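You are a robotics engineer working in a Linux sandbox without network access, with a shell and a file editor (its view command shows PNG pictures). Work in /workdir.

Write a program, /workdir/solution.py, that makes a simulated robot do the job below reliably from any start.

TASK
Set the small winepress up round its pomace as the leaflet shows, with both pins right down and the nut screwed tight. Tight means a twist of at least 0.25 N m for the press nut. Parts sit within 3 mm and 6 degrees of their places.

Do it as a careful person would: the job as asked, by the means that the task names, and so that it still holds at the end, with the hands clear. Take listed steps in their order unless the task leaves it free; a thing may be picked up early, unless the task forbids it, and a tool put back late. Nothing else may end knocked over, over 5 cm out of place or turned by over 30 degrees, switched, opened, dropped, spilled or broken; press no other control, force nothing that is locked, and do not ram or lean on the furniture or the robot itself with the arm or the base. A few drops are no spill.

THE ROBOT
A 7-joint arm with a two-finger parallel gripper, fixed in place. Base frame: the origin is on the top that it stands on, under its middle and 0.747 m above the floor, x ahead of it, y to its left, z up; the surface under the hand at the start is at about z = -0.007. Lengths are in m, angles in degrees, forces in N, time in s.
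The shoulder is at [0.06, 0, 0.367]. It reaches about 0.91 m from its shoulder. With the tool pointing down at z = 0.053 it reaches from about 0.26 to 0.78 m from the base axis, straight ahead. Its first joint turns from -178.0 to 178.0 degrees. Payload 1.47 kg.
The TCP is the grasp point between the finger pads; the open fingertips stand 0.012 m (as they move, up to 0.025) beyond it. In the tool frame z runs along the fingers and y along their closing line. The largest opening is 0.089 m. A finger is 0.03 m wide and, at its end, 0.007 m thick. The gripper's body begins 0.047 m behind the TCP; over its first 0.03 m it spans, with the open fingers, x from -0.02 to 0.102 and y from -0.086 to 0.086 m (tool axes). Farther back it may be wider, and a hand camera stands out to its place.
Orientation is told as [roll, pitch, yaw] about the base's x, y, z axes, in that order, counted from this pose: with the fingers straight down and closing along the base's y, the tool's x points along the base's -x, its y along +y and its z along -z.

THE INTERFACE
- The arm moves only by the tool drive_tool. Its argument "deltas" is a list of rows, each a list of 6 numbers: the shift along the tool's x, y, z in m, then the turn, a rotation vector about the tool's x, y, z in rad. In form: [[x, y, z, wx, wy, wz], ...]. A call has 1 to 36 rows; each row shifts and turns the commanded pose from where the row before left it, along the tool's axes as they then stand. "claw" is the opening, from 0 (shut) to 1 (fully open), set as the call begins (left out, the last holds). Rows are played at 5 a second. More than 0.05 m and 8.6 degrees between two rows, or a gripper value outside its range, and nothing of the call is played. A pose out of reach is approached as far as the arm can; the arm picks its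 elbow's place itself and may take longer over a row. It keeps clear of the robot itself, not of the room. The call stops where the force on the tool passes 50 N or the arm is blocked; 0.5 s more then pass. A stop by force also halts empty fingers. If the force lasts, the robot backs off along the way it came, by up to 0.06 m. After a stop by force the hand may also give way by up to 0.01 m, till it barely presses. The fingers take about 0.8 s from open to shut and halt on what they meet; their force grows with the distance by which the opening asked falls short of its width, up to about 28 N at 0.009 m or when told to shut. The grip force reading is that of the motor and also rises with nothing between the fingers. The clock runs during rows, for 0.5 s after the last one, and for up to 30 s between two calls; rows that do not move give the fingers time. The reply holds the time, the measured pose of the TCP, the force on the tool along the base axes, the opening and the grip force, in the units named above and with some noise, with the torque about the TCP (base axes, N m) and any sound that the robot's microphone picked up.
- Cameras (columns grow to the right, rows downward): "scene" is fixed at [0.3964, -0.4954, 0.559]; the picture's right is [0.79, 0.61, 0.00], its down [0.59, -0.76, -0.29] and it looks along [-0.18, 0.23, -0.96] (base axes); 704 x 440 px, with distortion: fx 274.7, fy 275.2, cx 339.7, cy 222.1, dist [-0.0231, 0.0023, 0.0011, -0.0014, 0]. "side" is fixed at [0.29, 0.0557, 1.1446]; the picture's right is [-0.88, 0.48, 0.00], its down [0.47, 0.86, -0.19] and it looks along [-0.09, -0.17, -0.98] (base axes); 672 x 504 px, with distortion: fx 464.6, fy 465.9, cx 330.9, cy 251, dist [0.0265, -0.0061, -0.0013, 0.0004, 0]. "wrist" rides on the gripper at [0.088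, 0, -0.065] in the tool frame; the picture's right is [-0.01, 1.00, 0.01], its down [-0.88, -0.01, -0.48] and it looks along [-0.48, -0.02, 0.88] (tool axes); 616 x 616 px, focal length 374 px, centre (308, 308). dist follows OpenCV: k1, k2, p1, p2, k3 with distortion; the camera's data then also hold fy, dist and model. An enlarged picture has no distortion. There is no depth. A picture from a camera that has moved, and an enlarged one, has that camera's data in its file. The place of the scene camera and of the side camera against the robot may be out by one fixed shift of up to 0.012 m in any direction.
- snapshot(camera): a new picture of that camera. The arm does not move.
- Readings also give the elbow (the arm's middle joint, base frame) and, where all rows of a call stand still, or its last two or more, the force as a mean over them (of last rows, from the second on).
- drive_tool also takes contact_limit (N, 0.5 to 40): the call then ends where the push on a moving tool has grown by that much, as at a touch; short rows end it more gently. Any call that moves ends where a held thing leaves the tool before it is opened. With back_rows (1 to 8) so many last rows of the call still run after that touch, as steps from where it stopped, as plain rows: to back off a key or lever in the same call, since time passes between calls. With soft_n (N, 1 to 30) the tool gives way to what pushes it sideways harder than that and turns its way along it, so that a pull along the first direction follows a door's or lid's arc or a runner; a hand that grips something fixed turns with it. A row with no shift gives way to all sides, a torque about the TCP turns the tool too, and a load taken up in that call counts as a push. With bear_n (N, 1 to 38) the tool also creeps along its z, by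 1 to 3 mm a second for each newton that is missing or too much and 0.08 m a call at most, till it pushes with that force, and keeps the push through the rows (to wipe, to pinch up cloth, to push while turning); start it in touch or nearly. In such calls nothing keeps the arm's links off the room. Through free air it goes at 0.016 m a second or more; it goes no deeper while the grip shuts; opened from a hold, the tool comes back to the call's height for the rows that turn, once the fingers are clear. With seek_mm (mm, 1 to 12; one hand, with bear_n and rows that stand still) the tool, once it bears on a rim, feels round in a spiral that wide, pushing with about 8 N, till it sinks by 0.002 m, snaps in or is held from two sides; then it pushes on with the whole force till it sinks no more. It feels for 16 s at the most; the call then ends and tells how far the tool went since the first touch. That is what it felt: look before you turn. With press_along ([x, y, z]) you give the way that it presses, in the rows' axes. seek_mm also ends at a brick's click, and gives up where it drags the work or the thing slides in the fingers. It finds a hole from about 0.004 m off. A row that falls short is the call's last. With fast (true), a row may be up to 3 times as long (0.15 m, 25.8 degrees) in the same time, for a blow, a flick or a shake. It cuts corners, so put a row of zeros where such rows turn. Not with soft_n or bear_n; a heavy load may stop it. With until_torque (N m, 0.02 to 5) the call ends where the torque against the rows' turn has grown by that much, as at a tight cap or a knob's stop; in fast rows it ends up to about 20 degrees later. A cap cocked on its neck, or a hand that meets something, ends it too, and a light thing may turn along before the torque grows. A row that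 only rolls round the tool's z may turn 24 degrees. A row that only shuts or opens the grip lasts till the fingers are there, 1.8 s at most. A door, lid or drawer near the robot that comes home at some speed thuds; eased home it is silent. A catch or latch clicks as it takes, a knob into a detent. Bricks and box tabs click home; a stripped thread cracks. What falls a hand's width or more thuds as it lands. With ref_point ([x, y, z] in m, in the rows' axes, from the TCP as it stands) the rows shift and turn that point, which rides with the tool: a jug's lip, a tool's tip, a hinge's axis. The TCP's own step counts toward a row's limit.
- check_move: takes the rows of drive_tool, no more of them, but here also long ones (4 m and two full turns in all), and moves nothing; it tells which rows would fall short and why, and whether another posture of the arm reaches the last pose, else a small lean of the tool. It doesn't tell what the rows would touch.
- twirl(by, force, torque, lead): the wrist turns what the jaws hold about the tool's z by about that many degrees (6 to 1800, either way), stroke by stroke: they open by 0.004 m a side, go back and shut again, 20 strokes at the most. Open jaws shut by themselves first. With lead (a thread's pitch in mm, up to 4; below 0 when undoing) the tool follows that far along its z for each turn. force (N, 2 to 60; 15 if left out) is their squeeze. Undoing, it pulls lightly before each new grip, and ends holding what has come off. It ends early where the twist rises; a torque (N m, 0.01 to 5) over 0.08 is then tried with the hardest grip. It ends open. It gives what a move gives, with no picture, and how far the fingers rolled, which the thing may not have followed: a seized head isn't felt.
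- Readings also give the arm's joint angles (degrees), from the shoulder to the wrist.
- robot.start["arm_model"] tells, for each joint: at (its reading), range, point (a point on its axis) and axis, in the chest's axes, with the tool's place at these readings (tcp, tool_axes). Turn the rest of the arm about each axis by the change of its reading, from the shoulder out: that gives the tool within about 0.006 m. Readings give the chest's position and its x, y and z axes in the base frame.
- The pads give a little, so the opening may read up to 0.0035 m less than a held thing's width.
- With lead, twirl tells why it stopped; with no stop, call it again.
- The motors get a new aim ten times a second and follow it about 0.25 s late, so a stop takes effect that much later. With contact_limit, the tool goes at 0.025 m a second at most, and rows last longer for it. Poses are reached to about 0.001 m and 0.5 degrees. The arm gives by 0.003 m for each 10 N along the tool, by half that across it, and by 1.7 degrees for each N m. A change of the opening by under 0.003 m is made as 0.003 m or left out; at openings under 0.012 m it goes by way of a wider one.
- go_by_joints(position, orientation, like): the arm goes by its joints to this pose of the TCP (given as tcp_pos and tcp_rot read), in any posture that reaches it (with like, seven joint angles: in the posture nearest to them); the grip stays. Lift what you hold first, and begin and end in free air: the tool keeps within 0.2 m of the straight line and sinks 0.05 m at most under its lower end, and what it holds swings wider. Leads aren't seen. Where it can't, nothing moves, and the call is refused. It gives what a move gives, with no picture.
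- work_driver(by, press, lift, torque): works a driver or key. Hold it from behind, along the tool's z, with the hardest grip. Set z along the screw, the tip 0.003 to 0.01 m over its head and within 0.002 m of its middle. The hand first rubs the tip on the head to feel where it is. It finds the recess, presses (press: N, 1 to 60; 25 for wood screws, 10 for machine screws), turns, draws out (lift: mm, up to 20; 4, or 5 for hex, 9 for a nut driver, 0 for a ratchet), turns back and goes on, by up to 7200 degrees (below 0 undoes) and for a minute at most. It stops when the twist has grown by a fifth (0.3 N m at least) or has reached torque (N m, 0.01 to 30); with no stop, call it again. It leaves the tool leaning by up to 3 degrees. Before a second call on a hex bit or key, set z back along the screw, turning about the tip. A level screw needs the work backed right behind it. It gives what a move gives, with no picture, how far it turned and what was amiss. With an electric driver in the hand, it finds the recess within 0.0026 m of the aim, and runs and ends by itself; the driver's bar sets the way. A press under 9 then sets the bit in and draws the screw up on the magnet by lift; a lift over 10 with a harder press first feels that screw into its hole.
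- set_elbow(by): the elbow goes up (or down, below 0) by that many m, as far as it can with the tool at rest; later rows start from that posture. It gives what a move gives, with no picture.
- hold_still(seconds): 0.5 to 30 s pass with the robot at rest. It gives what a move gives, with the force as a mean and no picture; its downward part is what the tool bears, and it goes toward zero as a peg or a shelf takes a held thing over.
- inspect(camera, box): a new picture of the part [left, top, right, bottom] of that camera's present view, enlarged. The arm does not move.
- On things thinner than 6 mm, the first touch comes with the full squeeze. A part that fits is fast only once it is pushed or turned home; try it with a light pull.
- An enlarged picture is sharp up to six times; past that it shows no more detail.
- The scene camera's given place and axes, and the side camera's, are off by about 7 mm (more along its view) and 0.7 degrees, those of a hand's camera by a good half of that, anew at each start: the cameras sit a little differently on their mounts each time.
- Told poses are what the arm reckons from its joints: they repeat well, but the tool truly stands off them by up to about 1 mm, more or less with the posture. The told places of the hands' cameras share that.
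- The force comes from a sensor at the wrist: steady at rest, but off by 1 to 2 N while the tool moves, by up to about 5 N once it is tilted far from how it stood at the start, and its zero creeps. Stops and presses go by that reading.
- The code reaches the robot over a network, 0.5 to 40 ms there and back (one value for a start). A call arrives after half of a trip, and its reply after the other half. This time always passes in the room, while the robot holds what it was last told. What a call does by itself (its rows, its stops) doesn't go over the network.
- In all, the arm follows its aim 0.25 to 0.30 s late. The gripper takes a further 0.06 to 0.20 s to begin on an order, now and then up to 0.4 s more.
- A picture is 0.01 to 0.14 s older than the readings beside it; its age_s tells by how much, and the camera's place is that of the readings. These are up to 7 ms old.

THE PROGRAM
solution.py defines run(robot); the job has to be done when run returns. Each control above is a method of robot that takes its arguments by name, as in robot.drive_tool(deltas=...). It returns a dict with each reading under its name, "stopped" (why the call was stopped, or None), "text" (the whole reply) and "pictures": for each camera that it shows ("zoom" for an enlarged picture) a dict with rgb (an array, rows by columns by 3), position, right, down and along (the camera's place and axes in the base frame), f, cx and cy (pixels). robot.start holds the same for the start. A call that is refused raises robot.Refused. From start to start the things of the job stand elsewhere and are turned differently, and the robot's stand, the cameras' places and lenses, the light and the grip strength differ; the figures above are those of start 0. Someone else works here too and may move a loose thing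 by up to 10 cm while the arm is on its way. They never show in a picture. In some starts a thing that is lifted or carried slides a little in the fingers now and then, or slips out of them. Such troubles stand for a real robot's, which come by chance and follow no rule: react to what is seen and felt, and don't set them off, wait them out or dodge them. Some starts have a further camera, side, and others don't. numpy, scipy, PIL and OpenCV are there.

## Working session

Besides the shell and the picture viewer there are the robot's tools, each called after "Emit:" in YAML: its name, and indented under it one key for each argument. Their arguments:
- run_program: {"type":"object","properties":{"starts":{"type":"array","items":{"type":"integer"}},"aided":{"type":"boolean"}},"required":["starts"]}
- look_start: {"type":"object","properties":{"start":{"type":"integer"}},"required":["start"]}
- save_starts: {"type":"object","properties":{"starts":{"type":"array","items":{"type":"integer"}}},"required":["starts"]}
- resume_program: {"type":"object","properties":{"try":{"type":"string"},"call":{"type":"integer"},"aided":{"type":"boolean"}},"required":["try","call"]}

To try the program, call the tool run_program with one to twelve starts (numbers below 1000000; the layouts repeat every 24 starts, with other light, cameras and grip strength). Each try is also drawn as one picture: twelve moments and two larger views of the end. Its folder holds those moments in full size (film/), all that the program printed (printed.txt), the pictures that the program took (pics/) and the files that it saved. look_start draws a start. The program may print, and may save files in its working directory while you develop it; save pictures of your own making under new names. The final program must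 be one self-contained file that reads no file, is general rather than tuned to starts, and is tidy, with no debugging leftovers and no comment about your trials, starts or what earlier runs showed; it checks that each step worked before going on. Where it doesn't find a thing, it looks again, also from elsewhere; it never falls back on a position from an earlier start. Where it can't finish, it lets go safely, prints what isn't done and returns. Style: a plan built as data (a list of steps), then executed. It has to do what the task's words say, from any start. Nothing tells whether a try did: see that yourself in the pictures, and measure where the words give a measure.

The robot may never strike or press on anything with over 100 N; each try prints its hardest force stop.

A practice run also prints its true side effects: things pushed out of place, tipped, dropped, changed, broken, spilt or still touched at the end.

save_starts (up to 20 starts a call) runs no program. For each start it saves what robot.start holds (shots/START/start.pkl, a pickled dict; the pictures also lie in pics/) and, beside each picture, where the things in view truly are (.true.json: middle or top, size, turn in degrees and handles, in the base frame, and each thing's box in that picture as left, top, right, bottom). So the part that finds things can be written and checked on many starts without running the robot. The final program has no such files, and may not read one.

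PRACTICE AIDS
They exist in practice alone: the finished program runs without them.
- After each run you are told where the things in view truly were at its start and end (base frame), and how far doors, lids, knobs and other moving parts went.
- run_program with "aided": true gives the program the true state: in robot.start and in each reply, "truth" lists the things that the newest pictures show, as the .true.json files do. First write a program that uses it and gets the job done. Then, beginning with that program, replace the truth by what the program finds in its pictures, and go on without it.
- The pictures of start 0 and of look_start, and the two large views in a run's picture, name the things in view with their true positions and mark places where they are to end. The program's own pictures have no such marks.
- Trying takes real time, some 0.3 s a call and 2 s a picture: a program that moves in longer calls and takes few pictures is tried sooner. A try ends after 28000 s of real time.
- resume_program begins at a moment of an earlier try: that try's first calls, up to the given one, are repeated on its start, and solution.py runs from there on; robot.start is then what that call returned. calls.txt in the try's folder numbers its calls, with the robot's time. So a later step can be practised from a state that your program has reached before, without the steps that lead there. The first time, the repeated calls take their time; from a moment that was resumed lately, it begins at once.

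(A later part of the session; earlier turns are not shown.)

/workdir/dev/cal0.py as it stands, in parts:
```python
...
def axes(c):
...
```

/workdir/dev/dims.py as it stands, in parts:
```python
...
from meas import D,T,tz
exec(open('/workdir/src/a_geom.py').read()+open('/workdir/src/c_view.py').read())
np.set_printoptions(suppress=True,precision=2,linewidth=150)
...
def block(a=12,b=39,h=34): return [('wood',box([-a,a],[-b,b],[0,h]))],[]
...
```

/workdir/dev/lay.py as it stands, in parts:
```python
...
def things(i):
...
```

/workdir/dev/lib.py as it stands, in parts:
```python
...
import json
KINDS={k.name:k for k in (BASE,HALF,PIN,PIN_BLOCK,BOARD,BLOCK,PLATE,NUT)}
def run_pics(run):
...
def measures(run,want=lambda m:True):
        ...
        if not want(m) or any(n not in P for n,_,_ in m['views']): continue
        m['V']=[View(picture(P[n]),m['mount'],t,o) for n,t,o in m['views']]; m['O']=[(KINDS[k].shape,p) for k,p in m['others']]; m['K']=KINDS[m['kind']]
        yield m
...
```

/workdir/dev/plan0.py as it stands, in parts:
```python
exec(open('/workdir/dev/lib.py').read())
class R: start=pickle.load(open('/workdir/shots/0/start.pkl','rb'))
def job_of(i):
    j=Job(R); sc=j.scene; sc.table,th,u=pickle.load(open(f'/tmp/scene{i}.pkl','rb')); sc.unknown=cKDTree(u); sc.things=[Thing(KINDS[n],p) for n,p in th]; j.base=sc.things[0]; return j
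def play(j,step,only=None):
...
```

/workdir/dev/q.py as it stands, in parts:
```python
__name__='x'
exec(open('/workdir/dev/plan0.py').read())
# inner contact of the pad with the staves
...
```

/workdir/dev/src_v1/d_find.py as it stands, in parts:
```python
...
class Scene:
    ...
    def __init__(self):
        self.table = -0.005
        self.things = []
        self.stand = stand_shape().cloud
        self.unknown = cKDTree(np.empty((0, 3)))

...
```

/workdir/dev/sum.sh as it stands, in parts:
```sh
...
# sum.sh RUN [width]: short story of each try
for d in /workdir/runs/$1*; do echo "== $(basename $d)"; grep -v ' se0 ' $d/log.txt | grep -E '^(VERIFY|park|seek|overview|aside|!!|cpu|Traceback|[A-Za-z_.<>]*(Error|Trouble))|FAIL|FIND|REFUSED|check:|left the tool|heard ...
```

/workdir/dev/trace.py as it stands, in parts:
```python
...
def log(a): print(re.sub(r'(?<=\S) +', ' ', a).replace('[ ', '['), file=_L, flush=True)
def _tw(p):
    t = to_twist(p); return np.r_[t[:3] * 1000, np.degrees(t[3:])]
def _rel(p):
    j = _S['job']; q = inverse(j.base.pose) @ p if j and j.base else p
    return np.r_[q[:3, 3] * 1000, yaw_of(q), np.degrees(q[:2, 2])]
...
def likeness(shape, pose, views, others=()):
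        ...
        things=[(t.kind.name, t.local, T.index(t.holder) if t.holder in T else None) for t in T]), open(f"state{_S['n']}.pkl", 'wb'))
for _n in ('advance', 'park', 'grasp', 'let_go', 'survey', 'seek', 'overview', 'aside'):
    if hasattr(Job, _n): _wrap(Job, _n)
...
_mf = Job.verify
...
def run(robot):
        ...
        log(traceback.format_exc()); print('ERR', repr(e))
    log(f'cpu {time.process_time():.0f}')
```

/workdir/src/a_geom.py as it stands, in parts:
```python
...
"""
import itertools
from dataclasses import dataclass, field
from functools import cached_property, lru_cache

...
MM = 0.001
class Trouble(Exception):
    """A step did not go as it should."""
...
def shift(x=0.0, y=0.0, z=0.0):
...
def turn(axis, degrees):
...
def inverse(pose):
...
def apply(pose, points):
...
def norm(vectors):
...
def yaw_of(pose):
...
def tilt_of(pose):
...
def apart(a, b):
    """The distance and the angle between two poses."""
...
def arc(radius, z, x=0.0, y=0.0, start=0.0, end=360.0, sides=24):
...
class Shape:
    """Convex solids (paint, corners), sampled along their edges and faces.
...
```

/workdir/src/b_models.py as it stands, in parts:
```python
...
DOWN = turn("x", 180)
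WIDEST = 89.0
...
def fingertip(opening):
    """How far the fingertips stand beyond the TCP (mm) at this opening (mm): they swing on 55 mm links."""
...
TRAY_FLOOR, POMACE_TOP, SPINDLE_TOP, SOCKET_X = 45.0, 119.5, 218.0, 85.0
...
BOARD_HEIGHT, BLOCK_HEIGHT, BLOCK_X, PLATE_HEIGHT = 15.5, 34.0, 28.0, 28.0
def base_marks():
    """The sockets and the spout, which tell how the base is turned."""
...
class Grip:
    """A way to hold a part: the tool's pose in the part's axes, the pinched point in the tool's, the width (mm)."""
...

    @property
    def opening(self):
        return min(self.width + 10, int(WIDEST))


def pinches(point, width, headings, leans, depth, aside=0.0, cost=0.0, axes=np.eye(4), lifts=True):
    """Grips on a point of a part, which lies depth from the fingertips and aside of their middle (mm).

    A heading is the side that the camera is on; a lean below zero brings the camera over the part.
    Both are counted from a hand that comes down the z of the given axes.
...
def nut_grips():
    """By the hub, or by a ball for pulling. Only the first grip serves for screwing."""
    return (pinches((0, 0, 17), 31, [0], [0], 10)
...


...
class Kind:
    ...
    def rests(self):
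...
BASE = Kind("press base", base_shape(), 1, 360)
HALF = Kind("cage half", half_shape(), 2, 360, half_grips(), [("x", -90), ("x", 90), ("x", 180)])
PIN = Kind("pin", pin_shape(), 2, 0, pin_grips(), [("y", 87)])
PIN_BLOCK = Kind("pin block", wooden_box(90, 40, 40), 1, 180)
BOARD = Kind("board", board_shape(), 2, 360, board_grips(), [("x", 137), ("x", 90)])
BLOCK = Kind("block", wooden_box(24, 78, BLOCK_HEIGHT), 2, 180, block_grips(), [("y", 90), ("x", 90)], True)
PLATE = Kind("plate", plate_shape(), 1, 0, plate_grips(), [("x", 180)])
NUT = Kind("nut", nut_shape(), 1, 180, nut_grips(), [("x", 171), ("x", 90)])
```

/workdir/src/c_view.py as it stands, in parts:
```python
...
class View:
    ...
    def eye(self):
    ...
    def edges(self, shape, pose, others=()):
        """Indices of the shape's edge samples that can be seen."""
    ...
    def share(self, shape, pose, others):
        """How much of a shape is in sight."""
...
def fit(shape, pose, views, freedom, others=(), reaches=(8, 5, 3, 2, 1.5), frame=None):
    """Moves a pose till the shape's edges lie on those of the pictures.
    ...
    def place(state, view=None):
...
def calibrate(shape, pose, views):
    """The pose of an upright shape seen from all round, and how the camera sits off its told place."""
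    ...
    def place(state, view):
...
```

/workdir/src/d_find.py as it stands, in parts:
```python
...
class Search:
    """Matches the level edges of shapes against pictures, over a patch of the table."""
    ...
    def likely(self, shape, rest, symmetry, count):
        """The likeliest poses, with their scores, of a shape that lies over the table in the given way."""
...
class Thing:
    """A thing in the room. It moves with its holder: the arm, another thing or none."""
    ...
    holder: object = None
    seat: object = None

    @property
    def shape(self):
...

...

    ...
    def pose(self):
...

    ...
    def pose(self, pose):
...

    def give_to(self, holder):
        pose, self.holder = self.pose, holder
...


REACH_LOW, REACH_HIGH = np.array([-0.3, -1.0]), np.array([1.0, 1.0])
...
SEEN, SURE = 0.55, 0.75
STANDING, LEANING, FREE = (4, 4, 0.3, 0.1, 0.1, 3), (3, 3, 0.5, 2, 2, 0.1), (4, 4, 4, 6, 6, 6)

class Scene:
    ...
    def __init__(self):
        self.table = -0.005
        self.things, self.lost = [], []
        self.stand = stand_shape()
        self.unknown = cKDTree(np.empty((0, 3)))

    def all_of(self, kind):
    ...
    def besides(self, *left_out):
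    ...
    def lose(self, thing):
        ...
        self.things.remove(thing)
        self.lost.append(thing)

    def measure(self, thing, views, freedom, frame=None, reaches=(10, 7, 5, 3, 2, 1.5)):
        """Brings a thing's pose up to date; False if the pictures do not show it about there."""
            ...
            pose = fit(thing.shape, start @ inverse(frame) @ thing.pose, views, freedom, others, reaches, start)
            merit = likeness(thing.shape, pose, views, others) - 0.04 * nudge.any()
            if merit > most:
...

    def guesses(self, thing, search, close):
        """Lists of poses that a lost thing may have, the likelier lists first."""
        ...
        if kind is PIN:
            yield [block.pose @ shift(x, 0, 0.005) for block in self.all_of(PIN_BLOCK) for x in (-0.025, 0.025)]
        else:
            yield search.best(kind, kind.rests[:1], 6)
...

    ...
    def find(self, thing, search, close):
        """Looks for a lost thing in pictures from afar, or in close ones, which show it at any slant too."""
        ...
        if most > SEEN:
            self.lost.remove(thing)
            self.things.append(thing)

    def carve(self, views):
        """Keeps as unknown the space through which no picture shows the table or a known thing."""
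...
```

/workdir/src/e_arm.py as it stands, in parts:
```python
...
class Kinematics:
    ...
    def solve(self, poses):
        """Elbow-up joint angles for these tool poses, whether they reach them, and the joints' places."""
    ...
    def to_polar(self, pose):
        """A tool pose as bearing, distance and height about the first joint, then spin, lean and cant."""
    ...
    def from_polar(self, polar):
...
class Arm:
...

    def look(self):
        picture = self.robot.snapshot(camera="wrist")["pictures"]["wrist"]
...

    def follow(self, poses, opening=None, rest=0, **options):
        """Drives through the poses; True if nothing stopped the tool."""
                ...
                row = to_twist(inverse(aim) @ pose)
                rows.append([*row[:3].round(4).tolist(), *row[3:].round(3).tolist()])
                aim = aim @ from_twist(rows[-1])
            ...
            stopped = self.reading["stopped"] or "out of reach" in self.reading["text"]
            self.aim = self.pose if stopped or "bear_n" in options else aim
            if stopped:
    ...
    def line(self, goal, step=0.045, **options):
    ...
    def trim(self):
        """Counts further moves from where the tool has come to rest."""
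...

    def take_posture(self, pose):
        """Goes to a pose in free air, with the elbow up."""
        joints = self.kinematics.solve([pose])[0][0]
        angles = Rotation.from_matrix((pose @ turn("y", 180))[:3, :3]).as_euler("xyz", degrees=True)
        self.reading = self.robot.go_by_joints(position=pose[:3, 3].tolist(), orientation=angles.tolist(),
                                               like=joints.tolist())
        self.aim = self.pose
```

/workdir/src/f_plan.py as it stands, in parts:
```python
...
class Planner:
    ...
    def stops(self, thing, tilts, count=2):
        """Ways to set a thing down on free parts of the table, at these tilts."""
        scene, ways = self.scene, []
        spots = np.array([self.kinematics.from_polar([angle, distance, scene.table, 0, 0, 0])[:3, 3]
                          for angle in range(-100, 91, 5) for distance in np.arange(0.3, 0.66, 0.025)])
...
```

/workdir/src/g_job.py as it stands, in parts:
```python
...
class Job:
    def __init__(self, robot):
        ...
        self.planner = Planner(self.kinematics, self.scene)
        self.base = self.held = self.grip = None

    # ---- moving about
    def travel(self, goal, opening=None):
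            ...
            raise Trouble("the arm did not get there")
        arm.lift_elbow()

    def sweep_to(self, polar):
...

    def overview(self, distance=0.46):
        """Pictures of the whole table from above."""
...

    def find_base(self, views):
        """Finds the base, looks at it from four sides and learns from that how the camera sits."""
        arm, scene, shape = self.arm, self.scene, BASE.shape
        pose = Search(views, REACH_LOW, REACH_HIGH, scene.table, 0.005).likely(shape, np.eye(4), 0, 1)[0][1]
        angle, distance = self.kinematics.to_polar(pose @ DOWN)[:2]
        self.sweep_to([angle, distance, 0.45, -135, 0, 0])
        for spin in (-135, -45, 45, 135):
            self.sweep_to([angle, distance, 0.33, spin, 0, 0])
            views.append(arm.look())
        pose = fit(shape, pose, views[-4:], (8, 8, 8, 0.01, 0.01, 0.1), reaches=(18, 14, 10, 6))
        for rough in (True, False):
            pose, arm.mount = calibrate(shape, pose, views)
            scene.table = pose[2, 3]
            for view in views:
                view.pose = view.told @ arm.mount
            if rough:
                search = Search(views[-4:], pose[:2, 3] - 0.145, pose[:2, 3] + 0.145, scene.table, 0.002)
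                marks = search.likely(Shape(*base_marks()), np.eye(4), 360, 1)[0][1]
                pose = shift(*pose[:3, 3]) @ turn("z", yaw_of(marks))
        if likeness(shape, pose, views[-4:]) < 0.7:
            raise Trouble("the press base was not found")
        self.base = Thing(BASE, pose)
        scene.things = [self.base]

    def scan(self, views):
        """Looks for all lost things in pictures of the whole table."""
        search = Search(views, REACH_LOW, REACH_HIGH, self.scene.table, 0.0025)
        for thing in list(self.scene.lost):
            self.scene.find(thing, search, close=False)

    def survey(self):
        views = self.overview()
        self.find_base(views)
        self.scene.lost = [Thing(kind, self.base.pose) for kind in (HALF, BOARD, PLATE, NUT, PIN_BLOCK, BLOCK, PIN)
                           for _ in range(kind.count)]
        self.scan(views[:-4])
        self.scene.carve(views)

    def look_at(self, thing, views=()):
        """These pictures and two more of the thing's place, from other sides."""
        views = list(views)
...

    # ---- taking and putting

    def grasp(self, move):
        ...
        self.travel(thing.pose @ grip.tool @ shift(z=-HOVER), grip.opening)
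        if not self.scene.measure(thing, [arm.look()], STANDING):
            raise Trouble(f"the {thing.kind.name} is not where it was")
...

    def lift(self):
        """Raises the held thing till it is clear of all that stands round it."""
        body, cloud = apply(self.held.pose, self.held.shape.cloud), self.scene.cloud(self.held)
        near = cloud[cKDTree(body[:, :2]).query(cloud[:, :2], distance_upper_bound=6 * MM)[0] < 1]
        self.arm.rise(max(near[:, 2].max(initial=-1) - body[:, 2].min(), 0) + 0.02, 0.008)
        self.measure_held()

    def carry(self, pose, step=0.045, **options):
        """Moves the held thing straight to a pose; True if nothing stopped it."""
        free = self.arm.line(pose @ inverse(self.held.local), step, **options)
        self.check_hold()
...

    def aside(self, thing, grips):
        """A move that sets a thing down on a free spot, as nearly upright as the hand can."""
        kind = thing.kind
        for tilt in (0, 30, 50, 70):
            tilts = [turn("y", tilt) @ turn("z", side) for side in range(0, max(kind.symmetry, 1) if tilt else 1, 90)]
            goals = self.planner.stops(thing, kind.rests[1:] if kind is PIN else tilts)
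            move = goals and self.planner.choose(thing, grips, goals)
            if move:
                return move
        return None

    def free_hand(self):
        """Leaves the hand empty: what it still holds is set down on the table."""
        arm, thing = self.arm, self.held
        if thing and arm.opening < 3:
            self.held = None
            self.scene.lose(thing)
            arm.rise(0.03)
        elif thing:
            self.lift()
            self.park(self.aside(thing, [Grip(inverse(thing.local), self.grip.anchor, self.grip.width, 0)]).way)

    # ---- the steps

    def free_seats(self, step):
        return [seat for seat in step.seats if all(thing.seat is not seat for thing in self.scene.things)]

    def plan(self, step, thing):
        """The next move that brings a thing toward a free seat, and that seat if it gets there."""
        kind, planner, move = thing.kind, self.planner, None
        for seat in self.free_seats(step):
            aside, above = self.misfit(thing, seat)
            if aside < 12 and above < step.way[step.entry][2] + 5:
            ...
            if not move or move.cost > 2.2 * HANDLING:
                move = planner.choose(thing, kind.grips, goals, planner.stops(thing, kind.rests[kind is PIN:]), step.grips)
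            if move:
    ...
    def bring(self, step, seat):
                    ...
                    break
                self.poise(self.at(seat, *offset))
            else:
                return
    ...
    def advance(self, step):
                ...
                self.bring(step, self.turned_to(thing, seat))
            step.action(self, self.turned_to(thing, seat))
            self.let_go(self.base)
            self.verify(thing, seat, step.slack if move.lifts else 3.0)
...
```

```bash
cd /workdir
python3 - <<'E'
def sub(p, *pairs):
    s=open(p).read()
    for a,b in zip(pairs[::2],pairs[1::2]):
        assert s.count(a)==1,(p,a,s.count(a)); s=s.replace(a,b)
    open(p,'w').write(s)
open('dev/sub.py','w').write('''def sub(p, *pairs):
    p='/workdir/'+p; s=open(p).read()
    for a,b in zip(pairs[::2],pairs[1::2]):
        if '…' in a:
            x,y=a.split('…'); assert s.count(x)==1,(p,x,s.count(x)); i=s.index(x); j=s.index(y,i+len(x)) if y else len(s); s=s[:i]+b+s[j:]
        else:
            assert s.count(a)==1,(p,a,s.count(a)); s=s.replace(a,b)
    open(p,'w').write(s)
''')
exec(open('dev/sub.py').read())
sub('src/a_geom.py','import itertools\n','import itertools\nfrom contextlib import suppress\n')
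sub('src/e_arm.py',
"*row[3:].round(3).tolist()","*np.radians(np.degrees(row[3:]).round(2)).tolist()",
' if stopped or "bear_n" in options else',' if stopped else',
"    def trim(self):…    def rise",'''    def trim(self, local=np.eye(4)):
        """Counts further moves from where a point that rides with the tool has come to rest."""
        self.aim = shift(*((self.pose - self.aim) @ local)[:3, 3]) @ self.aim

''',
"    def look(self):",'''    @property
    def twist(self):
        return self.reading["ft_torque"][2]

    @property
    def joints(self):
        return np.array(self.reading["joint angles"])

    def look(self):''',
"    def lift_elbow(self):…",'''    def take_posture(self, pose):
        """Goes to a pose in free air and brings the elbow up, little by little."""
        joints = self.kinematics.solve([pose])[0][0]
        angles = Rotation.from_matrix((pose @ turn("y", 180))[:3, :3]).as_euler("xyz", degrees=True)
        for like in np.linspace(self.joints, joints, 2 + int(abs(joints - self.joints)[2] / 30))[1:]:
            self.reading = self.robot.go_by_joints(position=pose[:3, 3].tolist(), orientation=angles.tolist(),
                                                   like=like.tolist())
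            self.aim = self.pose
''')
sub('src/d_find.py',
"    seat: object = None\n","    seat: object = None\n    nudges: int = 0\n",
"    def give_to(self, holder):",'''    @property
    def freedom(self):
        """How far the thing may be off where it was last seen or set down."""
        if self.kind is PIN and tilt_of(self.pose) < 10:
            return (0.6, 0.6, 1.5, 0.5, 0.5, 0.1) if self.holder else (3, 3, 0.5, 2, 2, 0.1)
        return (2, 2, 0.7, 0.7, 0.7, 2) if self.holder else STANDING

    def give_to(self, holder):''',
"STANDING, LEANING, FREE = (4, 4, 0.3, 0.1, 0.1, 3), (3, 3, 0.5, 2, 2, 0.1), (4, 4, 4, 6, 6, 6)","STANDING, FREE = (4, 4, 0.3, 0.1, 0.1, 3), (4, 4, 4, 6, 6, 6)",
"        self.things, self.lost = [], []\n",'''        self.things = []
        self.lost = [Thing(kind, shift(0.4)) for kind in KINDS for _ in range(kind.count)]
''',
"    def measure(self, thing, views,",'''    def regain(self, thing):
        self.lost.remove(thing)
        self.things = sorted([*self.things, thing], key=lambda thing: KINDS.index(thing.kind))

    def measure(self, thing, views,''',
"            self.lost.remove(thing)\n            self.things.append(thing)\n","            self.regain(thing)\n",
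"        self.lost.append(thing)\n","        self.lost = sorted([*self.lost, thing], key=lambda thing: KINDS.index(thing.kind))\n",
"- 0.04 * nudge.any()","- 0.06 * nudge.any()")
open('src/b_models.py','a').write("KINDS = [BASE, HALF, BOARD, PLATE, NUT, PIN_BLOCK, BLOCK, PIN]\n")
sub('dev/lib.py',"KINDS={k.name:k for k in (BASE,HALF,PIN,PIN_BLOCK,BOARD,BLOCK,PLATE,NUT)}","KN={k.name:k for k in KINDS}","KINDS[k].shape","KN[k].shape","KINDS[m['kind']]","KN[m['kind']]")
sub('dev/plan0.py',"KINDS[n]","KN[n]","j.base=sc.things[0]","j.base=sc.things[0]; sc.lost=[]")
sub('src/g_job.py',
"        self.base = self.held = self.grip = None\n",'''        self.base = self.scene.lost[0]
        self.held = self.grip = None
        self.tight = False
        self.troubles = Trouble, robot.Refused
        self.circles = itertools.cycle((0.46, 0.36, 0.54))
''',
"        arm.lift_elbow()\n","",
"    def overview(self, distance=0.46):","    def overview(self, distance):",
"    def find_base(self, views):…    def at(self, seat",'''    def find_base(self, views):
        """Finds the base and looks at it from four sides; while it is bare, that also tells how the camera sits."""
        arm, scene, base = self.arm, self.scene, self.base
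        base.pose = Search(views, REACH_LOW, REACH_HIGH, scene.table, 0.005).likely(base.shape, np.eye(4), 0, 1)[0][1]
        angle, distance = self.kinematics.to_polar(base.pose @ DOWN)[:2]
        self.sweep_to([angle, distance, 0.45, -135, 0, 0])
        close = []
        for spin in (-135, -45, 45, 135):
            self.sweep_to([angle, distance, 0.33, spin, 0, 0])
            close.append(arm.look())

        def refine():
            if all(thing.holder is None for thing in scene.things):
                base.pose, arm.mount = calibrate(base.shape, base.pose, views + close)
                scene.table = base.pose[2, 3]
                for view in views + close:
                    view.pose = view.told @ arm.mount

        base.pose = fit(base.shape, base.pose, close, (8, 8, 8, 0.01, 0.01, 0.1), scene.besides(), (18, 14, 10, 6))
        refine()
        x, y = centre = base.pose[:2, 3]
        search = Search(close, centre - 0.145, centre + 0.145, scene.table, 0.002)
        marks = search.likely(Shape(*base_marks()), np.eye(4), 360, 1)[0][1]
        base.pose = fit(base.shape, shift(x, y, scene.table) @ turn("z", yaw_of(marks)), close, STANDING, scene.besides())
        refine()
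        if likeness(base.shape, base.pose, close, scene.besides()) < 0.65:
            raise Trouble("the press base was not found")
        scene.regain(base)
        return close

    def survey(self):
        """Looks all over the table for the lost things and for free space, each time from elsewhere."""
        scene, views = self.scene, self.overview(next(self.circles))
        close = self.find_base(views) if self.base in scene.lost else []
        search = Search(views, REACH_LOW, REACH_HIGH, scene.table, 0.0025)
        for thing in list(scene.lost):
            scene.find(thing, search, close=False)
        if close:
            scene.carve(views + close)

    def look_at(self, thing, views=()):
        """These pictures and two more of the thing's place, from other sides."""
        arm, views = self.arm, list(views)
        for _ in range(2):
            self.travel(self.planner.outlook(thing.middle, arm.aim, views, thing), WIDEST)
            if abs(arm.joints[2]) > 30:
                with suppress(*self.troubles):
                    arm.take_posture(arm.aim)
            views.append(arm.look())
        return views

    def review(self, *things):
        """Looks whether these things and those round the first are where they were, and finds those that are not."""
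        scene, views, middle = self.scene, self.look_at(things[0]), things[0].middle
        for thing in list(scene.things):
            plain = sum(view.share(thing.shape, thing.pose, scene.besides(thing)) for view in views) > 1.3
            if thing in things or plain and norm(thing.middle - middle) < 0.25 and (not thing.holder or self.base in things):
                if not scene.measure(thing, views, thing.freedom):
                    scene.lose(thing)
            if self.base in scene.lost:
                raise Trouble("the press base is not where it was")
        near = [thing for thing in scene.lost if norm((thing.middle - middle)[:2]) < 0.25]
        if near:
            views = self.look_at(near[0], views)
        for thing in near:
            centre = thing.middle[:2]
            scene.find(thing, Search(views, centre - 0.27, centre + 0.27, scene.table, 0.0025), close=True)

    def seek(self, thing):
        """Looks for a lost thing where it was last, then all over the table."""
        self.review(thing)
        if thing in self.scene.lost:
            self.survey()
        if thing in self.scene.lost:
            raise Trouble(f"a {thing.kind.name} was not found")

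    # ---- measuring

    def check_hold(self):
        if self.held and abs(self.arm.opening - self.grip.width + 1) > 4.5:
            raise Trouble(f"the fingers do not hold the {self.held.kind.name}")

    def sight(self):
        """Measures the held thing and the base in one picture, where enough of them is in sight."""
        self.check_hold()
        scene, thing, base, view = self.scene, self.held, self.base, self.arm.look()
        if len(view.edges(thing.shape, thing.pose, scene.besides(thing))) > 0.6 * len(view.edges(thing.shape, thing.pose)):
            slides = (2, 0.3, 2, 0.8, 4, 3), (4, 0.3, 4, 0.8, 10, 6)
            if not any(scene.measure(thing, [view], slide, self.arm.pose @ self.grip.anchor) for slide in slides):
                raise Trouble(f"the {thing.kind.name} is not in the fingers as it was")
        near = norm((thing.middle - base.middle)[:2]) < 0.13
        if near and len(view.edges(base.shape, base.pose, scene.besides(base))) > 60:
            if not scene.measure(base, [view], (0.5, 0.5, 0.1, 0.01, 0.01, 0.1), reaches=(5, 3, 2, 1.5)):
                raise Trouble("the press base is not where it was")

''',
"    # ---- taking and putting\n",'''    def seat_near(self, thing, aside, above):
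        """The seat that a thing is off by no more than this (mm), if there is one."""
        return next((seat for step in PLAN if step.kind is thing.kind for seat in step.seats
                     if np.less(self.misfit(thing, seat), (aside, above)).all()), None)

    # ---- taking and putting
''',
"[arm.look()], STANDING):","[arm.look()], np.minimum(thing.freedom, STANDING)):",
"    def lift(self):…    def carry(",'''    def lift(self):
        """Raises the held thing till it is clear of all that stands round it."""
        self.check_hold()
        body, cloud = apply(self.held.pose, self.held.shape.cloud), self.scene.cloud(self.held)
        near = cloud[cKDTree(body[:, :2]).query(cloud[:, :2], distance_upper_bound=6 * MM)[0] < 1]
        rise = max(near[:, 2].max(initial=-1) - body[:, 2].min(), 0) + 0.02
        if not self.carry(shift(z=rise) @ self.arm.aim @ self.held.local, 5 * MM, contact_limit=12):
            raise Trouble(f"the {self.held.kind.name} is caught")

''',
"    def poise(self, pose):…    def aside(",'''    def poise(self, pose, within=0.45):
        """Brings the held thing to a pose close by, within so many millimetres."""
        for _ in range(3):
            distance, angle = apart(self.held.pose, pose)
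            if distance < within * MM and angle < 0.8:
                break
            self.arm.trim(self.held.local)
            self.carry(pose, rest=3, contact_limit=6)

    def lower(self, seat, gap):
        """Lowers the held thing to within gap (mm) of a seat; where it meets a rim, it feels round for the way on."""
        height, tries = max(self.offset(seat)[2] - 1.2, 0), 0
        while tries < len(FEELERS):
            self.poise(self.at(seat, *FEELERS[tries], height + 1.2))
            self.carry(self.at(seat, *FEELERS[tries], -6), 1.5 * MM, contact_limit=3)
            sunk = height - self.offset(seat)[2]
            height -= sunk
            if height < gap:
                return
            self.sight()
            tries = 0 if sunk > 4 and tries else tries + 1
        raise Trouble(f"the {self.held.kind.name} does not go right down")

    def let_go(self, holder=None):
        arm = self.arm
        self.held.give_to(holder)
        self.held = None
        arm.set_fingers(max(self.grip.opening, arm.opening + 8))
        arm.line(arm.aim @ shift(z=-HOVER), 0.012)

    def park(self, way):
        """Sets the held thing down off the press."""
        self.travel(way[0] @ inverse(self.held.local))
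        with suppress(Trouble):
            self.sight()
        self.carry(way[1], 4 * MM, contact_limit=4)
        self.lower(inverse(self.base.pose) @ way[-1], 15) if tilt_of(way[-1]) < 1 else self.set_down()
        self.let_go()

    def set_down(self):
        """Lowers the held thing where it is, till it touches."""
        fall = apply(self.held.pose, self.held.shape.cloud)[:, 2].min() - self.scene.table + 0.01
        self.arm.rise(-fall, 2 * MM, contact_limit=3)

''',
"    def aside(self, thing, grips):…    # ---- the steps",'''    def aside(self, thing, grips):
        """A move that sets a thing down on a free spot, as nearly upright as the hand can."""
        kind = thing.kind
        for tilt in (0, 30, 50, 70):
            tilts = [turn("y", tilt) @ turn("z", side) for side in range(0, max(kind.symmetry, 1) if tilt else 1, 90)]
            goals = self.planner.stops(thing, tilts)
            move = goals and self.planner.choose(thing, grips, goals)
            if move:
                return move
        return None

    def free_hand(self):
        """Leaves the hand empty: what it still holds is set down, where it is if there is no better place."""
        arm, thing = self.arm, self.held
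        if thing and self.seat_near(thing, 12, 14) is None:
            with suppress(*self.troubles):
                self.lift()
                move = self.aside(thing, [Grip(inverse(thing.local), self.grip.anchor, self.grip.width, 0)])
                if move:
                    thing.pose = thing.pose @ inverse(move.put)
                    self.park(move.way)
        if self.held:
            if arm.opening > 3:
                self.set_down()
                self.let_go()
            self.held = None
            self.scene.lose(thing)

''',
"        for seat in self.free_seats(step):\n            aside…        if not self.scene.roofed",'''        seat = self.seat_near(thing, step.way[step.entry][1] + 12, step.way[step.entry][2] + 5)
        seats = self.free_seats(step)
        if any(seat is free for free in seats):
            move = planner.slide(thing, step.grips, [(self.at(self.turned_to(thing, seat)), 0.0)])
            if move:
                return move, seat
        seats = [(seat, yaw) for seat in seats for yaw in step.yaws]
        goals = [[self.at(seat @ turn("z", yaw), *offset) for offset in step.way] for seat, yaw in seats]
''',
"planner.stops(thing, kind.rests[kind is PIN:])","planner.stops(thing, kind.rests)",
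"                self.poise(self.at(seat, *offset))\n","                self.poise(self.at(seat, *offset), 1.0)\n",
"            self.lift()\n        if seat is None and","            self.lift()\n            self.sight()\n        if seat is None and",
"            step.action(self, self.turned_to(thing, seat))\n…",'''            thing.nudges = 0 if move.lifts else thing.nudges + 1
            step.action(self, self.turned_to(thing, seat))
            self.inspect(thing)

    def inspect(self, *things):
        """Looks at the press and notes which parts sit in their places."""
        self.review(*things, self.base)
        covered = False
        for step in PLAN[::-1]:
            for thing in self.scene.all_of(step.kind):
                thing.seat = self.seat_near(thing, 5 if covered else step.slack + 0.5 * thing.nudges, 4)
                if thing.kind is NUT and not self.tight:
                    thing.seat = None
                if thing.seat is not None:
                    thing.give_to(self.base)
            covered |= len(self.free_seats(step)) < len(step.seats)

    def recover(self):
        """Empties the hand and finds out how the press stands."""
        self.free_hand()
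        if self.base in self.scene.lost:
            self.survey()
        self.inspect()


FEELERS = np.vstack([[[0, 0]], arc(0.9, 0, sides=6)[:-1, :2], arc(1.8, 0, sides=12)[:-1, :2]])
FORK, CATCH, PITCH, TWIST = 70, 57.0, 2.0, 0.45


def set_in(job, seat):
    """Sets the held part down in its seat."""
    job.lower(seat, 2.5 if job.held.kind is PIN else 5.0)
    job.let_go(job.base)


def slide_in(job, seat):
    """Slides the held half home on the tray's floor, so that its lugs pass those of its mate."""
    job.set_down()
    job.carry(job.at(seat, z=job.offset(seat)[2] - 0.4), 3 * MM, contact_limit=6)
    job.sight()
    job.poise(job.at(seat, z=job.offset(seat)[2] + 0.4), 0.35)
    job.let_go(job.base)


def tighten(arm, unloaded):
    """Turns on by small steps till the twist at rest is ample; False if it does not get so."""
    for _ in range(24):
        arm.follow([arm.aim @ turn("z", 1.5)], rest=3)
        if arm.twist - unloaded > TWIST:
            return True
    return False


def screw_on(job, seat):
    """Sets the held nut on the spindle and turns it down by its handle, half a turn at a time.

    The fingers stand FORK millimetres open; they meet the handle's two arms at CATCH degrees from its line.
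    """
    arm, nut = job.arm, job.held
    if job.offset(seat)[2] > 13:
        job.lower(seat, 13)
    job.let_go(job.base)
    angle, distance = job.kinematics.to_polar(job.base.pose @ DOWN)[:2]

    def fork(height, spin):
        return np.array([angle, distance, nut.pose[2, 3] + (height + fingertip(FORK)) * MM, spin, 0, 0])

    arm.set_fingers(FORK)
    for _ in range(20):
        if not job.scene.measure(nut, [arm.look()], (0.4, 0.4, 1, 0.3, 0.3, 5)):
            raise Trouble("the nut is not on the spindle as it was")
        first = (yaw_of(nut.pose) - angle - CATCH + 70) % 180 - 70
        job.sweep_to(fork(38, first + 12))
        if not arm.line(job.kinematics.from_polar(fork(10, first + 12)), contact_limit=5, rest=2):
            arm.rise(0.03)
            raise Trouble("the fingers met something")
        unloaded = arm.twist
        stroke = [job.kinematics.from_polar(fork(10, spin)) for spin in np.arange(first + 6, -96, -6)]
        job.tight = not arm.follow(stroke, until_torque=0.15) and tighten(arm, unloaded)
        last = job.kinematics.to_polar(arm.pose)[3]
        nut.pose = nut.pose @ shift(z=(last - first) / 360 * PITCH * MM) @ turn("z", last - first)
        arm.follow([job.kinematics.from_polar(fork(height, last + 7)) for height in (10, 10, 24, 38)])
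        if job.tight:
            return
    raise Trouble("the nut does not get tight")


@dataclass(eq=False)
class Step:
    """A step of the leaflet.

    seats are the places of its parts in the base's axes. A part comes to a seat by a way of offsets (mm)
    in the seat's axes, turned by one of the yaws; from the entry-th offset on, the action puts it in.
    It has to end within slack (mm) of the seat.
    """
    name: str
    kind: Kind
    grips: list
    seats: list
    way: list
    entry: int
    action: object = set_in
    slack: float = 2.4
    yaws: tuple = (0,)


def seats(count, x, z):
    return [turn("z", 180 * side) @ shift(x * MM, 0, z * MM) for side in range(count)]


PLAN = [
    Step("cage halves", HALF, HALF.grips, seats(2, 0, TRAY_FLOOR),
         [(0, 22, 45), (0, 22, 3), (0, 11, 0), (0, 0, 0)], 1, slide_in, slack=2.0),
    Step("pins", PIN, PIN.grips, seats(2, SOCKET_X, 48), [(0, 0, 125), (0, 0, 100), (0, 0, 40), (0, 0, 0)], 1, slack=4.0),
    Step("boards", BOARD, BOARD.grips, seats(2, 0, 120), [(0, 15, 65), (0, 0.5, 45), (0, 0, 20), (0, 0, 0)], 1),
    Step("blocks", BLOCK, BLOCK.grips, seats(2, BLOCK_X, 136), [(10, 0, 55), (0, 0, 35), (0, 0, 5), (0, 0, 0)], 2),
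    Step("plate", PLATE, PLATE.grips, seats(1, 0, 170), [(0, 0, 75), (0, 0, 53), (0, 0, 0)], 1, slack=3.5),
    Step("nut", NUT, NUT.grips, seats(1, 0, 198), [(0, 0, 46), (0, 0, 24), (0, 0, 10)], 1, screw_on, slack=3.5,
         yaws=tuple(range(0, 180, 30))),
]


def run(robot):
    job = Job(robot)
    settled = False
    for _ in range(40):
        try:
            if not settled:
                job.recover()
            step = next((step for step in PLAN if job.free_seats(step)), None)
            if step is None:
                return
            job.advance(step)
            settled = True
        except job.troubles as trouble:
            print(trouble)
            settled = False
    with suppress(*job.troubles):
        job.free_hand()
        job.arm.rise(0.05)
    print("Not done:", ", ".join(step.name for step in PLAN if job.free_seats(step)))
''')
sub('src/f_plan.py','''        """Ways to set a thing down on free parts of the table, at these tilts."""
        scene, ways = self.scene, []
''','''        """Ways to set a thing down on free parts of the table, at these tilts; a pin stands only in its block."""
        scene, ways = self.scene, []
        if thing.kind is PIN:
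            tilts = PIN.rests[1:]
            ways = [[shift(z=height) @ hole for height in (0.06, 0.038, 0.0)] for hole in scene.pin_holes()]
''')
sub('src/d_find.py',"            yield [block.pose @ shift(x, 0, 0.005) for block in self.all_of(PIN_BLOCK) for x in (-0.025, 0.025)]\n","            yield self.pin_holes()\n",
"    def guesses(self",'''    def pin_holes(self):
        """The poses of a pin in the free holes of the pin block."""
        holes = [block.pose @ shift(x, 0, 0.005) for block in self.all_of(PIN_BLOCK) for x in (-0.025, 0.025)]
        return [hole for hole in holes if all(apart(hole, pin.pose)[0] > 0.01 for pin in self.all_of(PIN))]

    def guesses(self''')
sub('src/b_models.py','"""By the hub, or by a ball for pulling. Only the first grip serves for screwing."""','"""By the hub, or by a ball for pulling."""')
sub('dev/trace.py',"_mf = Job.verify…_run = run",'''_mf = Job.inspect
def _inspect(s, *things):
    _mf(s, *things)
    for t in things:
        m = min((s.misfit(t, seat) for step in PLAN if step.kind is t.kind for seat in step.seats), key=sum)
        log(f"VERIFY {t.kind.name} {m[0]:.1f}/{m[1]:.1f}{'' if t.seat is not None else ' NO'} n{sum(t.seat is not None for t in s.scene.things)}@{_S['n']}")
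Job.inspect = _inspect
''',"'survey', 'seek', 'overview', 'aside')","'survey', 'seek', 'aside', 'recover')","    log(f'cpu {time.process_time():.0f}')","    log(f'cpu {time.process_time():.0f}')")
E
sed -i 's/seek|overview|aside/seek|survey|aside/' dev/sum.sh; dev/build.sh dev/trace.py; OMP_NUM_THREADS=1 python3 dev/plan0.py 3 22
```

```text
Traceback (most recent call last):
  File "/workdir/dev/plan0.py", line 17, in <module>
    j=job_of(i); t0=time.time()
  File "/workdir/dev/plan0.py", line 4, in job_of
    j=Job(R); sc=j.scene; sc.table,th,u=pickle.load(open(f'/tmp/scene{i}.pkl','rb')); sc.unknown=cKDTree(u); sc.things=[Thing(KN[n],p) for n,p in th]; j.base=sc.things[0]; sc.lost=[]; return j
  File "/workdir/src/g_job.py", line 14, in __init__
    self.troubles = Trouble, robot.Refused
                             ^^^^^^^^^^^^^
AttributeError: type object 'R' has no attribute 'Refused'
```

```bash
cd /workdir; sed -i "s/^class R: start=/class R: Refused=KeyError; start=/" dev/plan0.py; OMP_NUM_THREADS=1 python3 dev/plan0.py 3 22
```

```text
 3 2/-26 5/35 | 0/8 1/8 | 0/10 4/10 | 1/15 1/15 | 0/15 | PARK120t0 0/0 11
22 3/26 3/26 | 0/8 0/8 | 0/-10 PARK120t0 0/10 | 0/15 1/15 | 0/-0 | PARK120t0 0/15 12
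```

Emit:
run_program:
  starts: [5,1,22,17]
  aided: true

```text
start 5: the program ran to its end; ended at 1156 s after 826 calls; force stops 2, the hardest at 50 N; side effects: none; picture: runs/020_start5/film.png
truly, at the start (base frame, m): press base middle [0.329, -0.22, 0.108], turned -77.0 degrees; cage half middle [0.389, 0.119, 0.054], turned 2.0 degrees; cage half middle [0.372, -0.474, 0.054], turned -61.0 degrees; locking pin middle [0.213, -0.663, 0.063], turned -82.0 degrees; locking pin middle [0.264, -0.658, 0.063], turned -53.0 degrees; half-moon board middle [0.352, -0.012, 0.021], turned 133.0 degrees; press block middle [0.172, 0.303, 0.016], turned -119.0 degrees; half-moon board middle [0.18, 0.112, 0.021], turned -133.0 degrees; press block middle [0.413, 0.253, 0.016], turned -139.0 degrees; pressure plate middle [0.018, -0.403, 0.013], turned -166.0 degrees; press nut middle [0.178, -0.523, 0.014], turned -120.0 degrees; leaflet middle [0.654, -0.199, 0.131], turned -81.0 degrees
truly, at the end (base frame, m): press base middle [0.325, -0.221, 0.108], turned -77.0 degrees; cage half middle [0.532, 0.053, 0.039], turned 12.0 degrees; cage half middle [0.344, -0.217, 0.099], turned 104.0 degrees; locking pin middle [0.213, -0.663, 0.063], turned -82.0 degrees; locking pin middle [0.264, -0.658, 0.063], turned -53.0 degrees; half-moon board middle [0.335, -0.069, 0.021], turned 125.0 degrees; press block middle [0.172, 0.303, 0.016], turned -119.0 degrees; half-moon board middle [0.18, 0.112, 0.021], turned -133.0 degrees; press block middle [0.413, 0.253, 0.016], turned -139.0 degrees; pressure plate middle [0.018, -0.403, 0.013], turned -166.0 degrees; press nut middle [0.178, -0.523, 0.014], turned -120.0 degrees; leaflet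 middle [0.656, -0.205, 0.131], turned -80.0 degrees; apple juice bottle middle [0.734, 0.258, 0.154], turned -133.0 degrees
the cage half is not in the fingers as it was
the fingers do not hold the cage half
the fingers do not hold the cage half
the cage half is not where it was
the cage half is not where it was
the cage half is not where it was
the cage half is not where it was
the cage half is not where it was
the arm did not get there
the arm did not get there
the arm did not get there
the arm did not get there
the arm did not get there
the arm did not get there
the arm did not get there
the arm did not get there
the arm did not get there
the arm did not get there
the arm did not get there
the arm did not get there
the arm did not get there
the arm did not get there
the arm did not get there
the arm did not get there
the arm did not get there
the arm did not get there
the arm did not get there
the arm did not get there
the arm did not get there
the arm did not get there
the arm did not get there
the arm did not get there
the arm did not get there
the arm did not get there
the arm did not get there
the arm did not get there
the arm did not get there
Not done: cage halves, pins, boards, blocks, plate, nut

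start 1: the program ran to its end; ended at 1012 s after 638 calls; force stops 0; side effects: none; picture: runs/020_start1/film.png
truly, at the start (base frame, m): press base middle [0.38, -0.044, 0.103], turned -49.0 degrees; cage half middle [0.306, 0.253, 0.049], turned -43.0 degrees; cage half middle [0.703, -0.083, 0.049], turned 19.0 degrees; locking pin middle [0.738, -0.253, 0.059], turned -25.0 degrees; locking pin middle [0.761, -0.209, 0.059], turned -3.0 degrees; half-moon board middle [0.209, 0.114, 0.017], turned -138.0 degrees; press block middle [0.249, 0.408, 0.011], turned -70.0 degrees; half-moon board middle [0.155, 0.204, 0.017], turned -51.0 degrees; press block middle [0.023, 0.433, 0.011], turned -114.0 degrees; pressure plate middle [0.505, -0.168, 0.008], turned -61.0 degrees; press nut middle [0.581, -0.379, 0.009], turned -39.0 degrees; leaflet middle [0.553, 0.26, 0.127], turned -56.0 degrees
truly, at the end (base frame, m): press base middle [0.38, -0.044, 0.103], turned -49.0 degrees; cage half middle [0.394, -0.031, 0.094], turned 131.0 degrees; cage half middle [0.347, -0.073, 0.094], turned -49.0 degrees; locking pin middle [0.427, -0.116, 0.102], turned 87.0 degrees; locking pin middle [0.314, 0.012, 0.102], turned -3.0 degrees; half-moon board middle [0.348, -0.071, 0.137], turned -49.0 degrees; press block middle [0.389, -0.074, 0.147], turned 132.0 degrees; half-moon board middle [0.392, -0.033, 0.137], turned 132.0 degrees; press block middle [0.351, -0.032, 0.147], turned -48.0 degrees; pressure plate middle [0.37, -0.053, 0.178], turned -110.0 degrees; press nut middle [0.37, -0.052, 0.207], turned -71.0 degrees
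the fingers do not hold the board

start 22: the program ran to its end; ended at 718 s after 510 calls; force stops 0; side effects: none; picture: runs/020_start22/film.png
truly, at the start (base frame, m): press base middle [0.462, -0.005, 0.102], turned -153.0 degrees; cage half middle [0.647, 0.214, 0.048], turned -138.0 degrees; cage half middle [0.362, -0.2, 0.048], turned 138.0 degrees; locking pin middle [0.198, -0.314, 0.057], turned -77.0 degrees; locking pin middle [0.249, -0.327, 0.057], turned -125.0 degrees; half-moon board middle [0.494, 0.277, 0.015], turned -132.0 degrees; press block middle [0.501, 0.396, 0.01], turned 175.0 degrees; half-moon board middle [0.154, -0.167, 0.015], turned 115.0 degrees; press block middle [0.688, 0.091, 0.01], turned -62.0 degrees; pressure plate middle [0.305, 0.212, 0.007], turned -53.0 degrees; press nut middle [0.754, 0.463, 0.008], turned 148.0 degrees
truly, at the end (base frame, m): press base middle [0.462, -0.005, 0.102], turned -153.0 degrees; cage half middle [0.471, -0.021, 0.093], turned 27.0 degrees; cage half middle [0.442, 0.034, 0.093], turned -153.0 degrees; locking pin middle [0.38, -0.032, 0.1], turned -34.0 degrees; locking pin middle [0.532, 0.045, 0.1], turned 100.0 degrees; half-moon board middle [0.469, -0.02, 0.135], turned 27.0 degrees; press block middle [0.501, 0.396, 0.01], turned 175.0 degrees; half-moon board middle [0.154, -0.167, 0.015], turned 115.0 degrees; press block middle [0.688, 0.091, 0.01], turned -62.0 degrees; pressure plate middle [0.305, 0.212, 0.007], turned -53.0 degrees; press nut middle [0.754, 0.463, 0.008], turned 148.0 degrees; leaflet middle [0.724, -0.168, 0.125], turned -134.0 degrees
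the pin is not where it was
the pin is not where it was
a pin was not found
the hand cannot get at the pin
the hand cannot get at the pin
the hand cannot get at the pin
the hand cannot get at the pin
the hand cannot get at the pin
the hand cannot get at the pin
the hand cannot get at the pin
the hand cannot get at the pin
the hand cannot get at the pin
the hand cannot get at the pin
the hand cannot get at the pin
the hand cannot get at the pin
the hand cannot get at the pin
the hand cannot get at the pin
the hand cannot get at the pin
the hand cannot get at the pin
the hand cannot get at the pin
the hand cannot get at the pin
the hand cannot get at the pin
the hand cannot get at the pin
the hand cannot get at the pin
the hand cannot get at the pin
the hand cannot get at the pin
the hand cannot get at the pin
the hand cannot get at the pin
the hand cannot get at the pin
the hand cannot get at the pin
the hand cannot get at the pin
the hand cannot get at the pin
the hand cannot get at the pin
the hand cannot get at the pin
the hand cannot get at the pin
Not done: pins, boards, blocks, plate, nut

start 17: the program ran to its end; ended at 937 s after 590 calls; force stops 0; side effects: none; picture: runs/020_start17/film.png
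truly, at the start (base frame, m): press base middle [0.39, -0.27, 0.103], turned -76.0 degrees; cage half middle [0.392, 0.019, 0.049], turned -106.0 degrees; cage half middle [0.502, -0.499, 0.049], turned 90.0 degrees; locking pin middle [0.401, -0.7, 0.058], turned -84.0 degrees; locking pin middle [0.451, -0.701, 0.058], turned -90.0 degrees; half-moon board middle [0.182, -0.082, 0.016], turned -89.0 degrees; press block middle [0.286, -0.019, 0.011], turned 22.0 degrees; half-moon board middle [0.5, 0.249, 0.016], turned 11.0 degrees; press block middle [0.299, 0.085, 0.011], turned 8.0 degrees; pressure plate middle [0.203, -0.465, 0.008], turned 30.0 degrees; press nut middle [0.277, -0.61, 0.009], turned 28.0 degrees; leaflet middle [0.687, -0.224, 0.126], turned -71.0 degrees; apple juice bottle middle [0.732, 0.259, 0.149], turned -99.0 degrees
truly, at the end (base frame, m): press base middle [0.39, -0.27, 0.103], turned -76.0 degrees; cage half middle [0.348, -0.282, 0.094], turned -75.0 degrees; cage half middle [0.409, -0.266, 0.094], turned 105.0 degrees; locking pin middle [0.4, -0.356, 0.101], turned 126.0 degrees; locking pin middle [0.357, -0.192, 0.101], turned -92.0 degrees; half-moon board middle [0.407, -0.266, 0.136], turned 104.0 degrees; press block middle [0.384, -0.3, 0.147], turned -75.0 degrees; half-moon board middle [0.35, -0.281, 0.136], turned -75.0 degrees; press block middle [0.37, -0.245, 0.147], turned 104.0 degrees; pressure plate middle [0.377, -0.273, 0.178], turned -44.0 degrees; press nut middle [0.378, -0.273, 0.207], turned -98.0 degrees; leaflet middle [0.687, -0.224, 0.126], turned -71.0 degrees
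the fingers do not hold the pin
```

```bash
cd /workdir; dev/sum.sh 020 | cut -c1-1500
```

```text
== 020_start1
survey@1; V half 1.2/0.5 n1@76; V half 0.7/0.2 n2@112; V pin 0.5/0.1 n3@144; V pin 0.7/0.3 n4@179; !! grasp: the fingers do not hold the board; !! advance: the fingers do not hold the board; FIND208 board True 0.82 err[-0.7 -0.6 0.4] yaw-0.0 tilt 0.0/0 cpu 1; V board 0.8/0.8 n5@253; V board 1.1/0.4 n6@311; V block 4.6/0.3 NO n6@350; V block 1.7/0.2 n7@378; V block 3.0/0.4 NO n7@416; V block 0.9/0.1 n7@443; V pin 0.5/0.1 n8@470; V plate 1.1/0.6 n8@503; V pin 0.4/0.6 n9@531; V nut 0.6/1.2 n10@638; cpu 96; 
== 020_start17
survey@1; V half 1.4/0.7 n1@79; V half 1.3/0.3 n2@114; V pin 0.5/0.4 n3@150; #163 the held thing left the tool; !! advance: the fingers do not hold the pin; seek ['pin']@172; FIND185 pin True 0.76 err[0.2 -1.8 -1.2] yaw-88.3 tilt 2.0/2 cpu 0; V pin 1.2/0.5 n4@226; V board 1.3/0.4 n5@261; park@278; V board 1.1/0.4 n6@318; V block 2.9/0.4 NO n6@357; V block 1.1/0.1 n7@385; V block 4.0/0.5 NO n7@424; V block 1.0/0.5 n8@448; V plate 0.4/0.2 n9@483; V nut 1.1/2.0 n10@590; cpu 85; 
== 020_start22
survey@1; V half 1.0/0.8 n1@71; V half 1.2/0.8 n2@110; PIC118x2 pin FAIL 0.48; FIND124 pin True 0.58 err[-0.9 -1.3 0.0] yaw-72.1 tilt 3.1/2 cpu 4; PIC127x1 pin FAIL 0.31; !! grasp: the pin is not where it was; !! advance: the pin is not where it was; V pin 0.7/2.1 n3@171; PIC183x1 pin FAIL 0.49; !! grasp: the pin is not where it was; !! advance: the pin is not where it was; PIC190x2 pin FAIL 0.40; FIND198 pin False 0.46 err[-0.8 -0.1 -1.2] yaw60.2 tilt 0.2/0 cpu 11; seek ['pin']@199; FIND211 pin False 0.50 err[-0.8 -0.1 -1.2] yaw60.2 tilt 0.2/0 cpu 12; survey@212; FIND229 pin close=False ok=False 0.31 err[56.7 129.5 -100.5] yaw32.4 tilt 87.0/0 cpu 2; !! seek: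 a pin was not found; !! advance: a pin was not found; FIND243 pin True 0.61 err[0.9 -1.7 0.6] yaw34.0 tilt 1.2/0 cpu 10; V pin 0.7/0.6 n4@278; PIC311x2 pin FAIL 0.48; FIND319 pin True 0.55 err[-18.5 -51.7 -74.6] yaw80.0 tilt 79.8/0 cpu 12; V board 0.5/0.4 n4@319; !! advance: the hand cannot get at the pin; !! advance: the hand cannot get at the pin; !! advance: the hand cannot get at the pin; !! advance: the hand cannot get at the pin; !! advance: the hand cannot get at the pin; !! advance: the hand cannot get at the pin; !! advance: the hand cannot get at the pin; !! advance: the hand cannot get at the pin; !! advance: the hand cannot get at the pin; !! advance: the hand cannot get at the pin; !! advance: the hand cannot get at the pin; !! advance: the hand cannot get at the pin; !! advance: the hand cannot get at the p
== 020_start5
survey@1; PIC53x1 cage half (held) FAIL 0.26; PIC53x1 cage half (held) FAIL 0.26; !! advance: the cage half is not in the fingers as it was; aside ['cage half', '']@55; park@55; PIC58x1 cage half (held) FAIL 0.25; V half 1.5/0.6 n1@113; #129 heard: thud | the held thing left the tool; !! advance: the fingers do not hold the cage half; PIC137x2 board FAIL 0.11; FIND143 board True 0.69 err[-0.0 -0.1 0.6] yaw0.2 tilt 0.0/0 cpu 22; seek ['cage half']@144; FIND155 cage half True 0.91 err[1.5 0.4 0.7] yaw-0.3 tilt 90.0/90 cpu 3; park@172; #198 the held thing left the tool; !! advance: the fingers do not hold the cage half; seek ['cage half']@206; FIND219 cage half True 0.93 err[1.2 0.3 -0.1] yaw-0.3 tilt 90.0/90 cpu 3; PIC228x1 cage half FAIL 0.37; !! grasp: the cage half is not where it was; !! advance: the cage half is not where it was; PIC243x1 cage half FAIL 0.35; !! grasp: the cage half is not where it was; !! advance: the cage half is not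 where it was; PIC258x1 cage half FAIL 0.36; !! grasp: the cage half is not where it was; !! advance: the cage half is not where it was; PIC273x1 cage half FAIL 0.36; !! grasp: the cage half is not where it was; !! advance: the cage half is not where it was; PIC288x1 cage half FAIL 0.34; !! grasp: the cage half is not where it was; !! advance: the cage half is not where it was; #306 the forearm leant on something,up to 17 N | stops so far: 1,the hardest at 50 N | the; !! grasp: the arm did not get there; !! advance: the arm did not get there;
```

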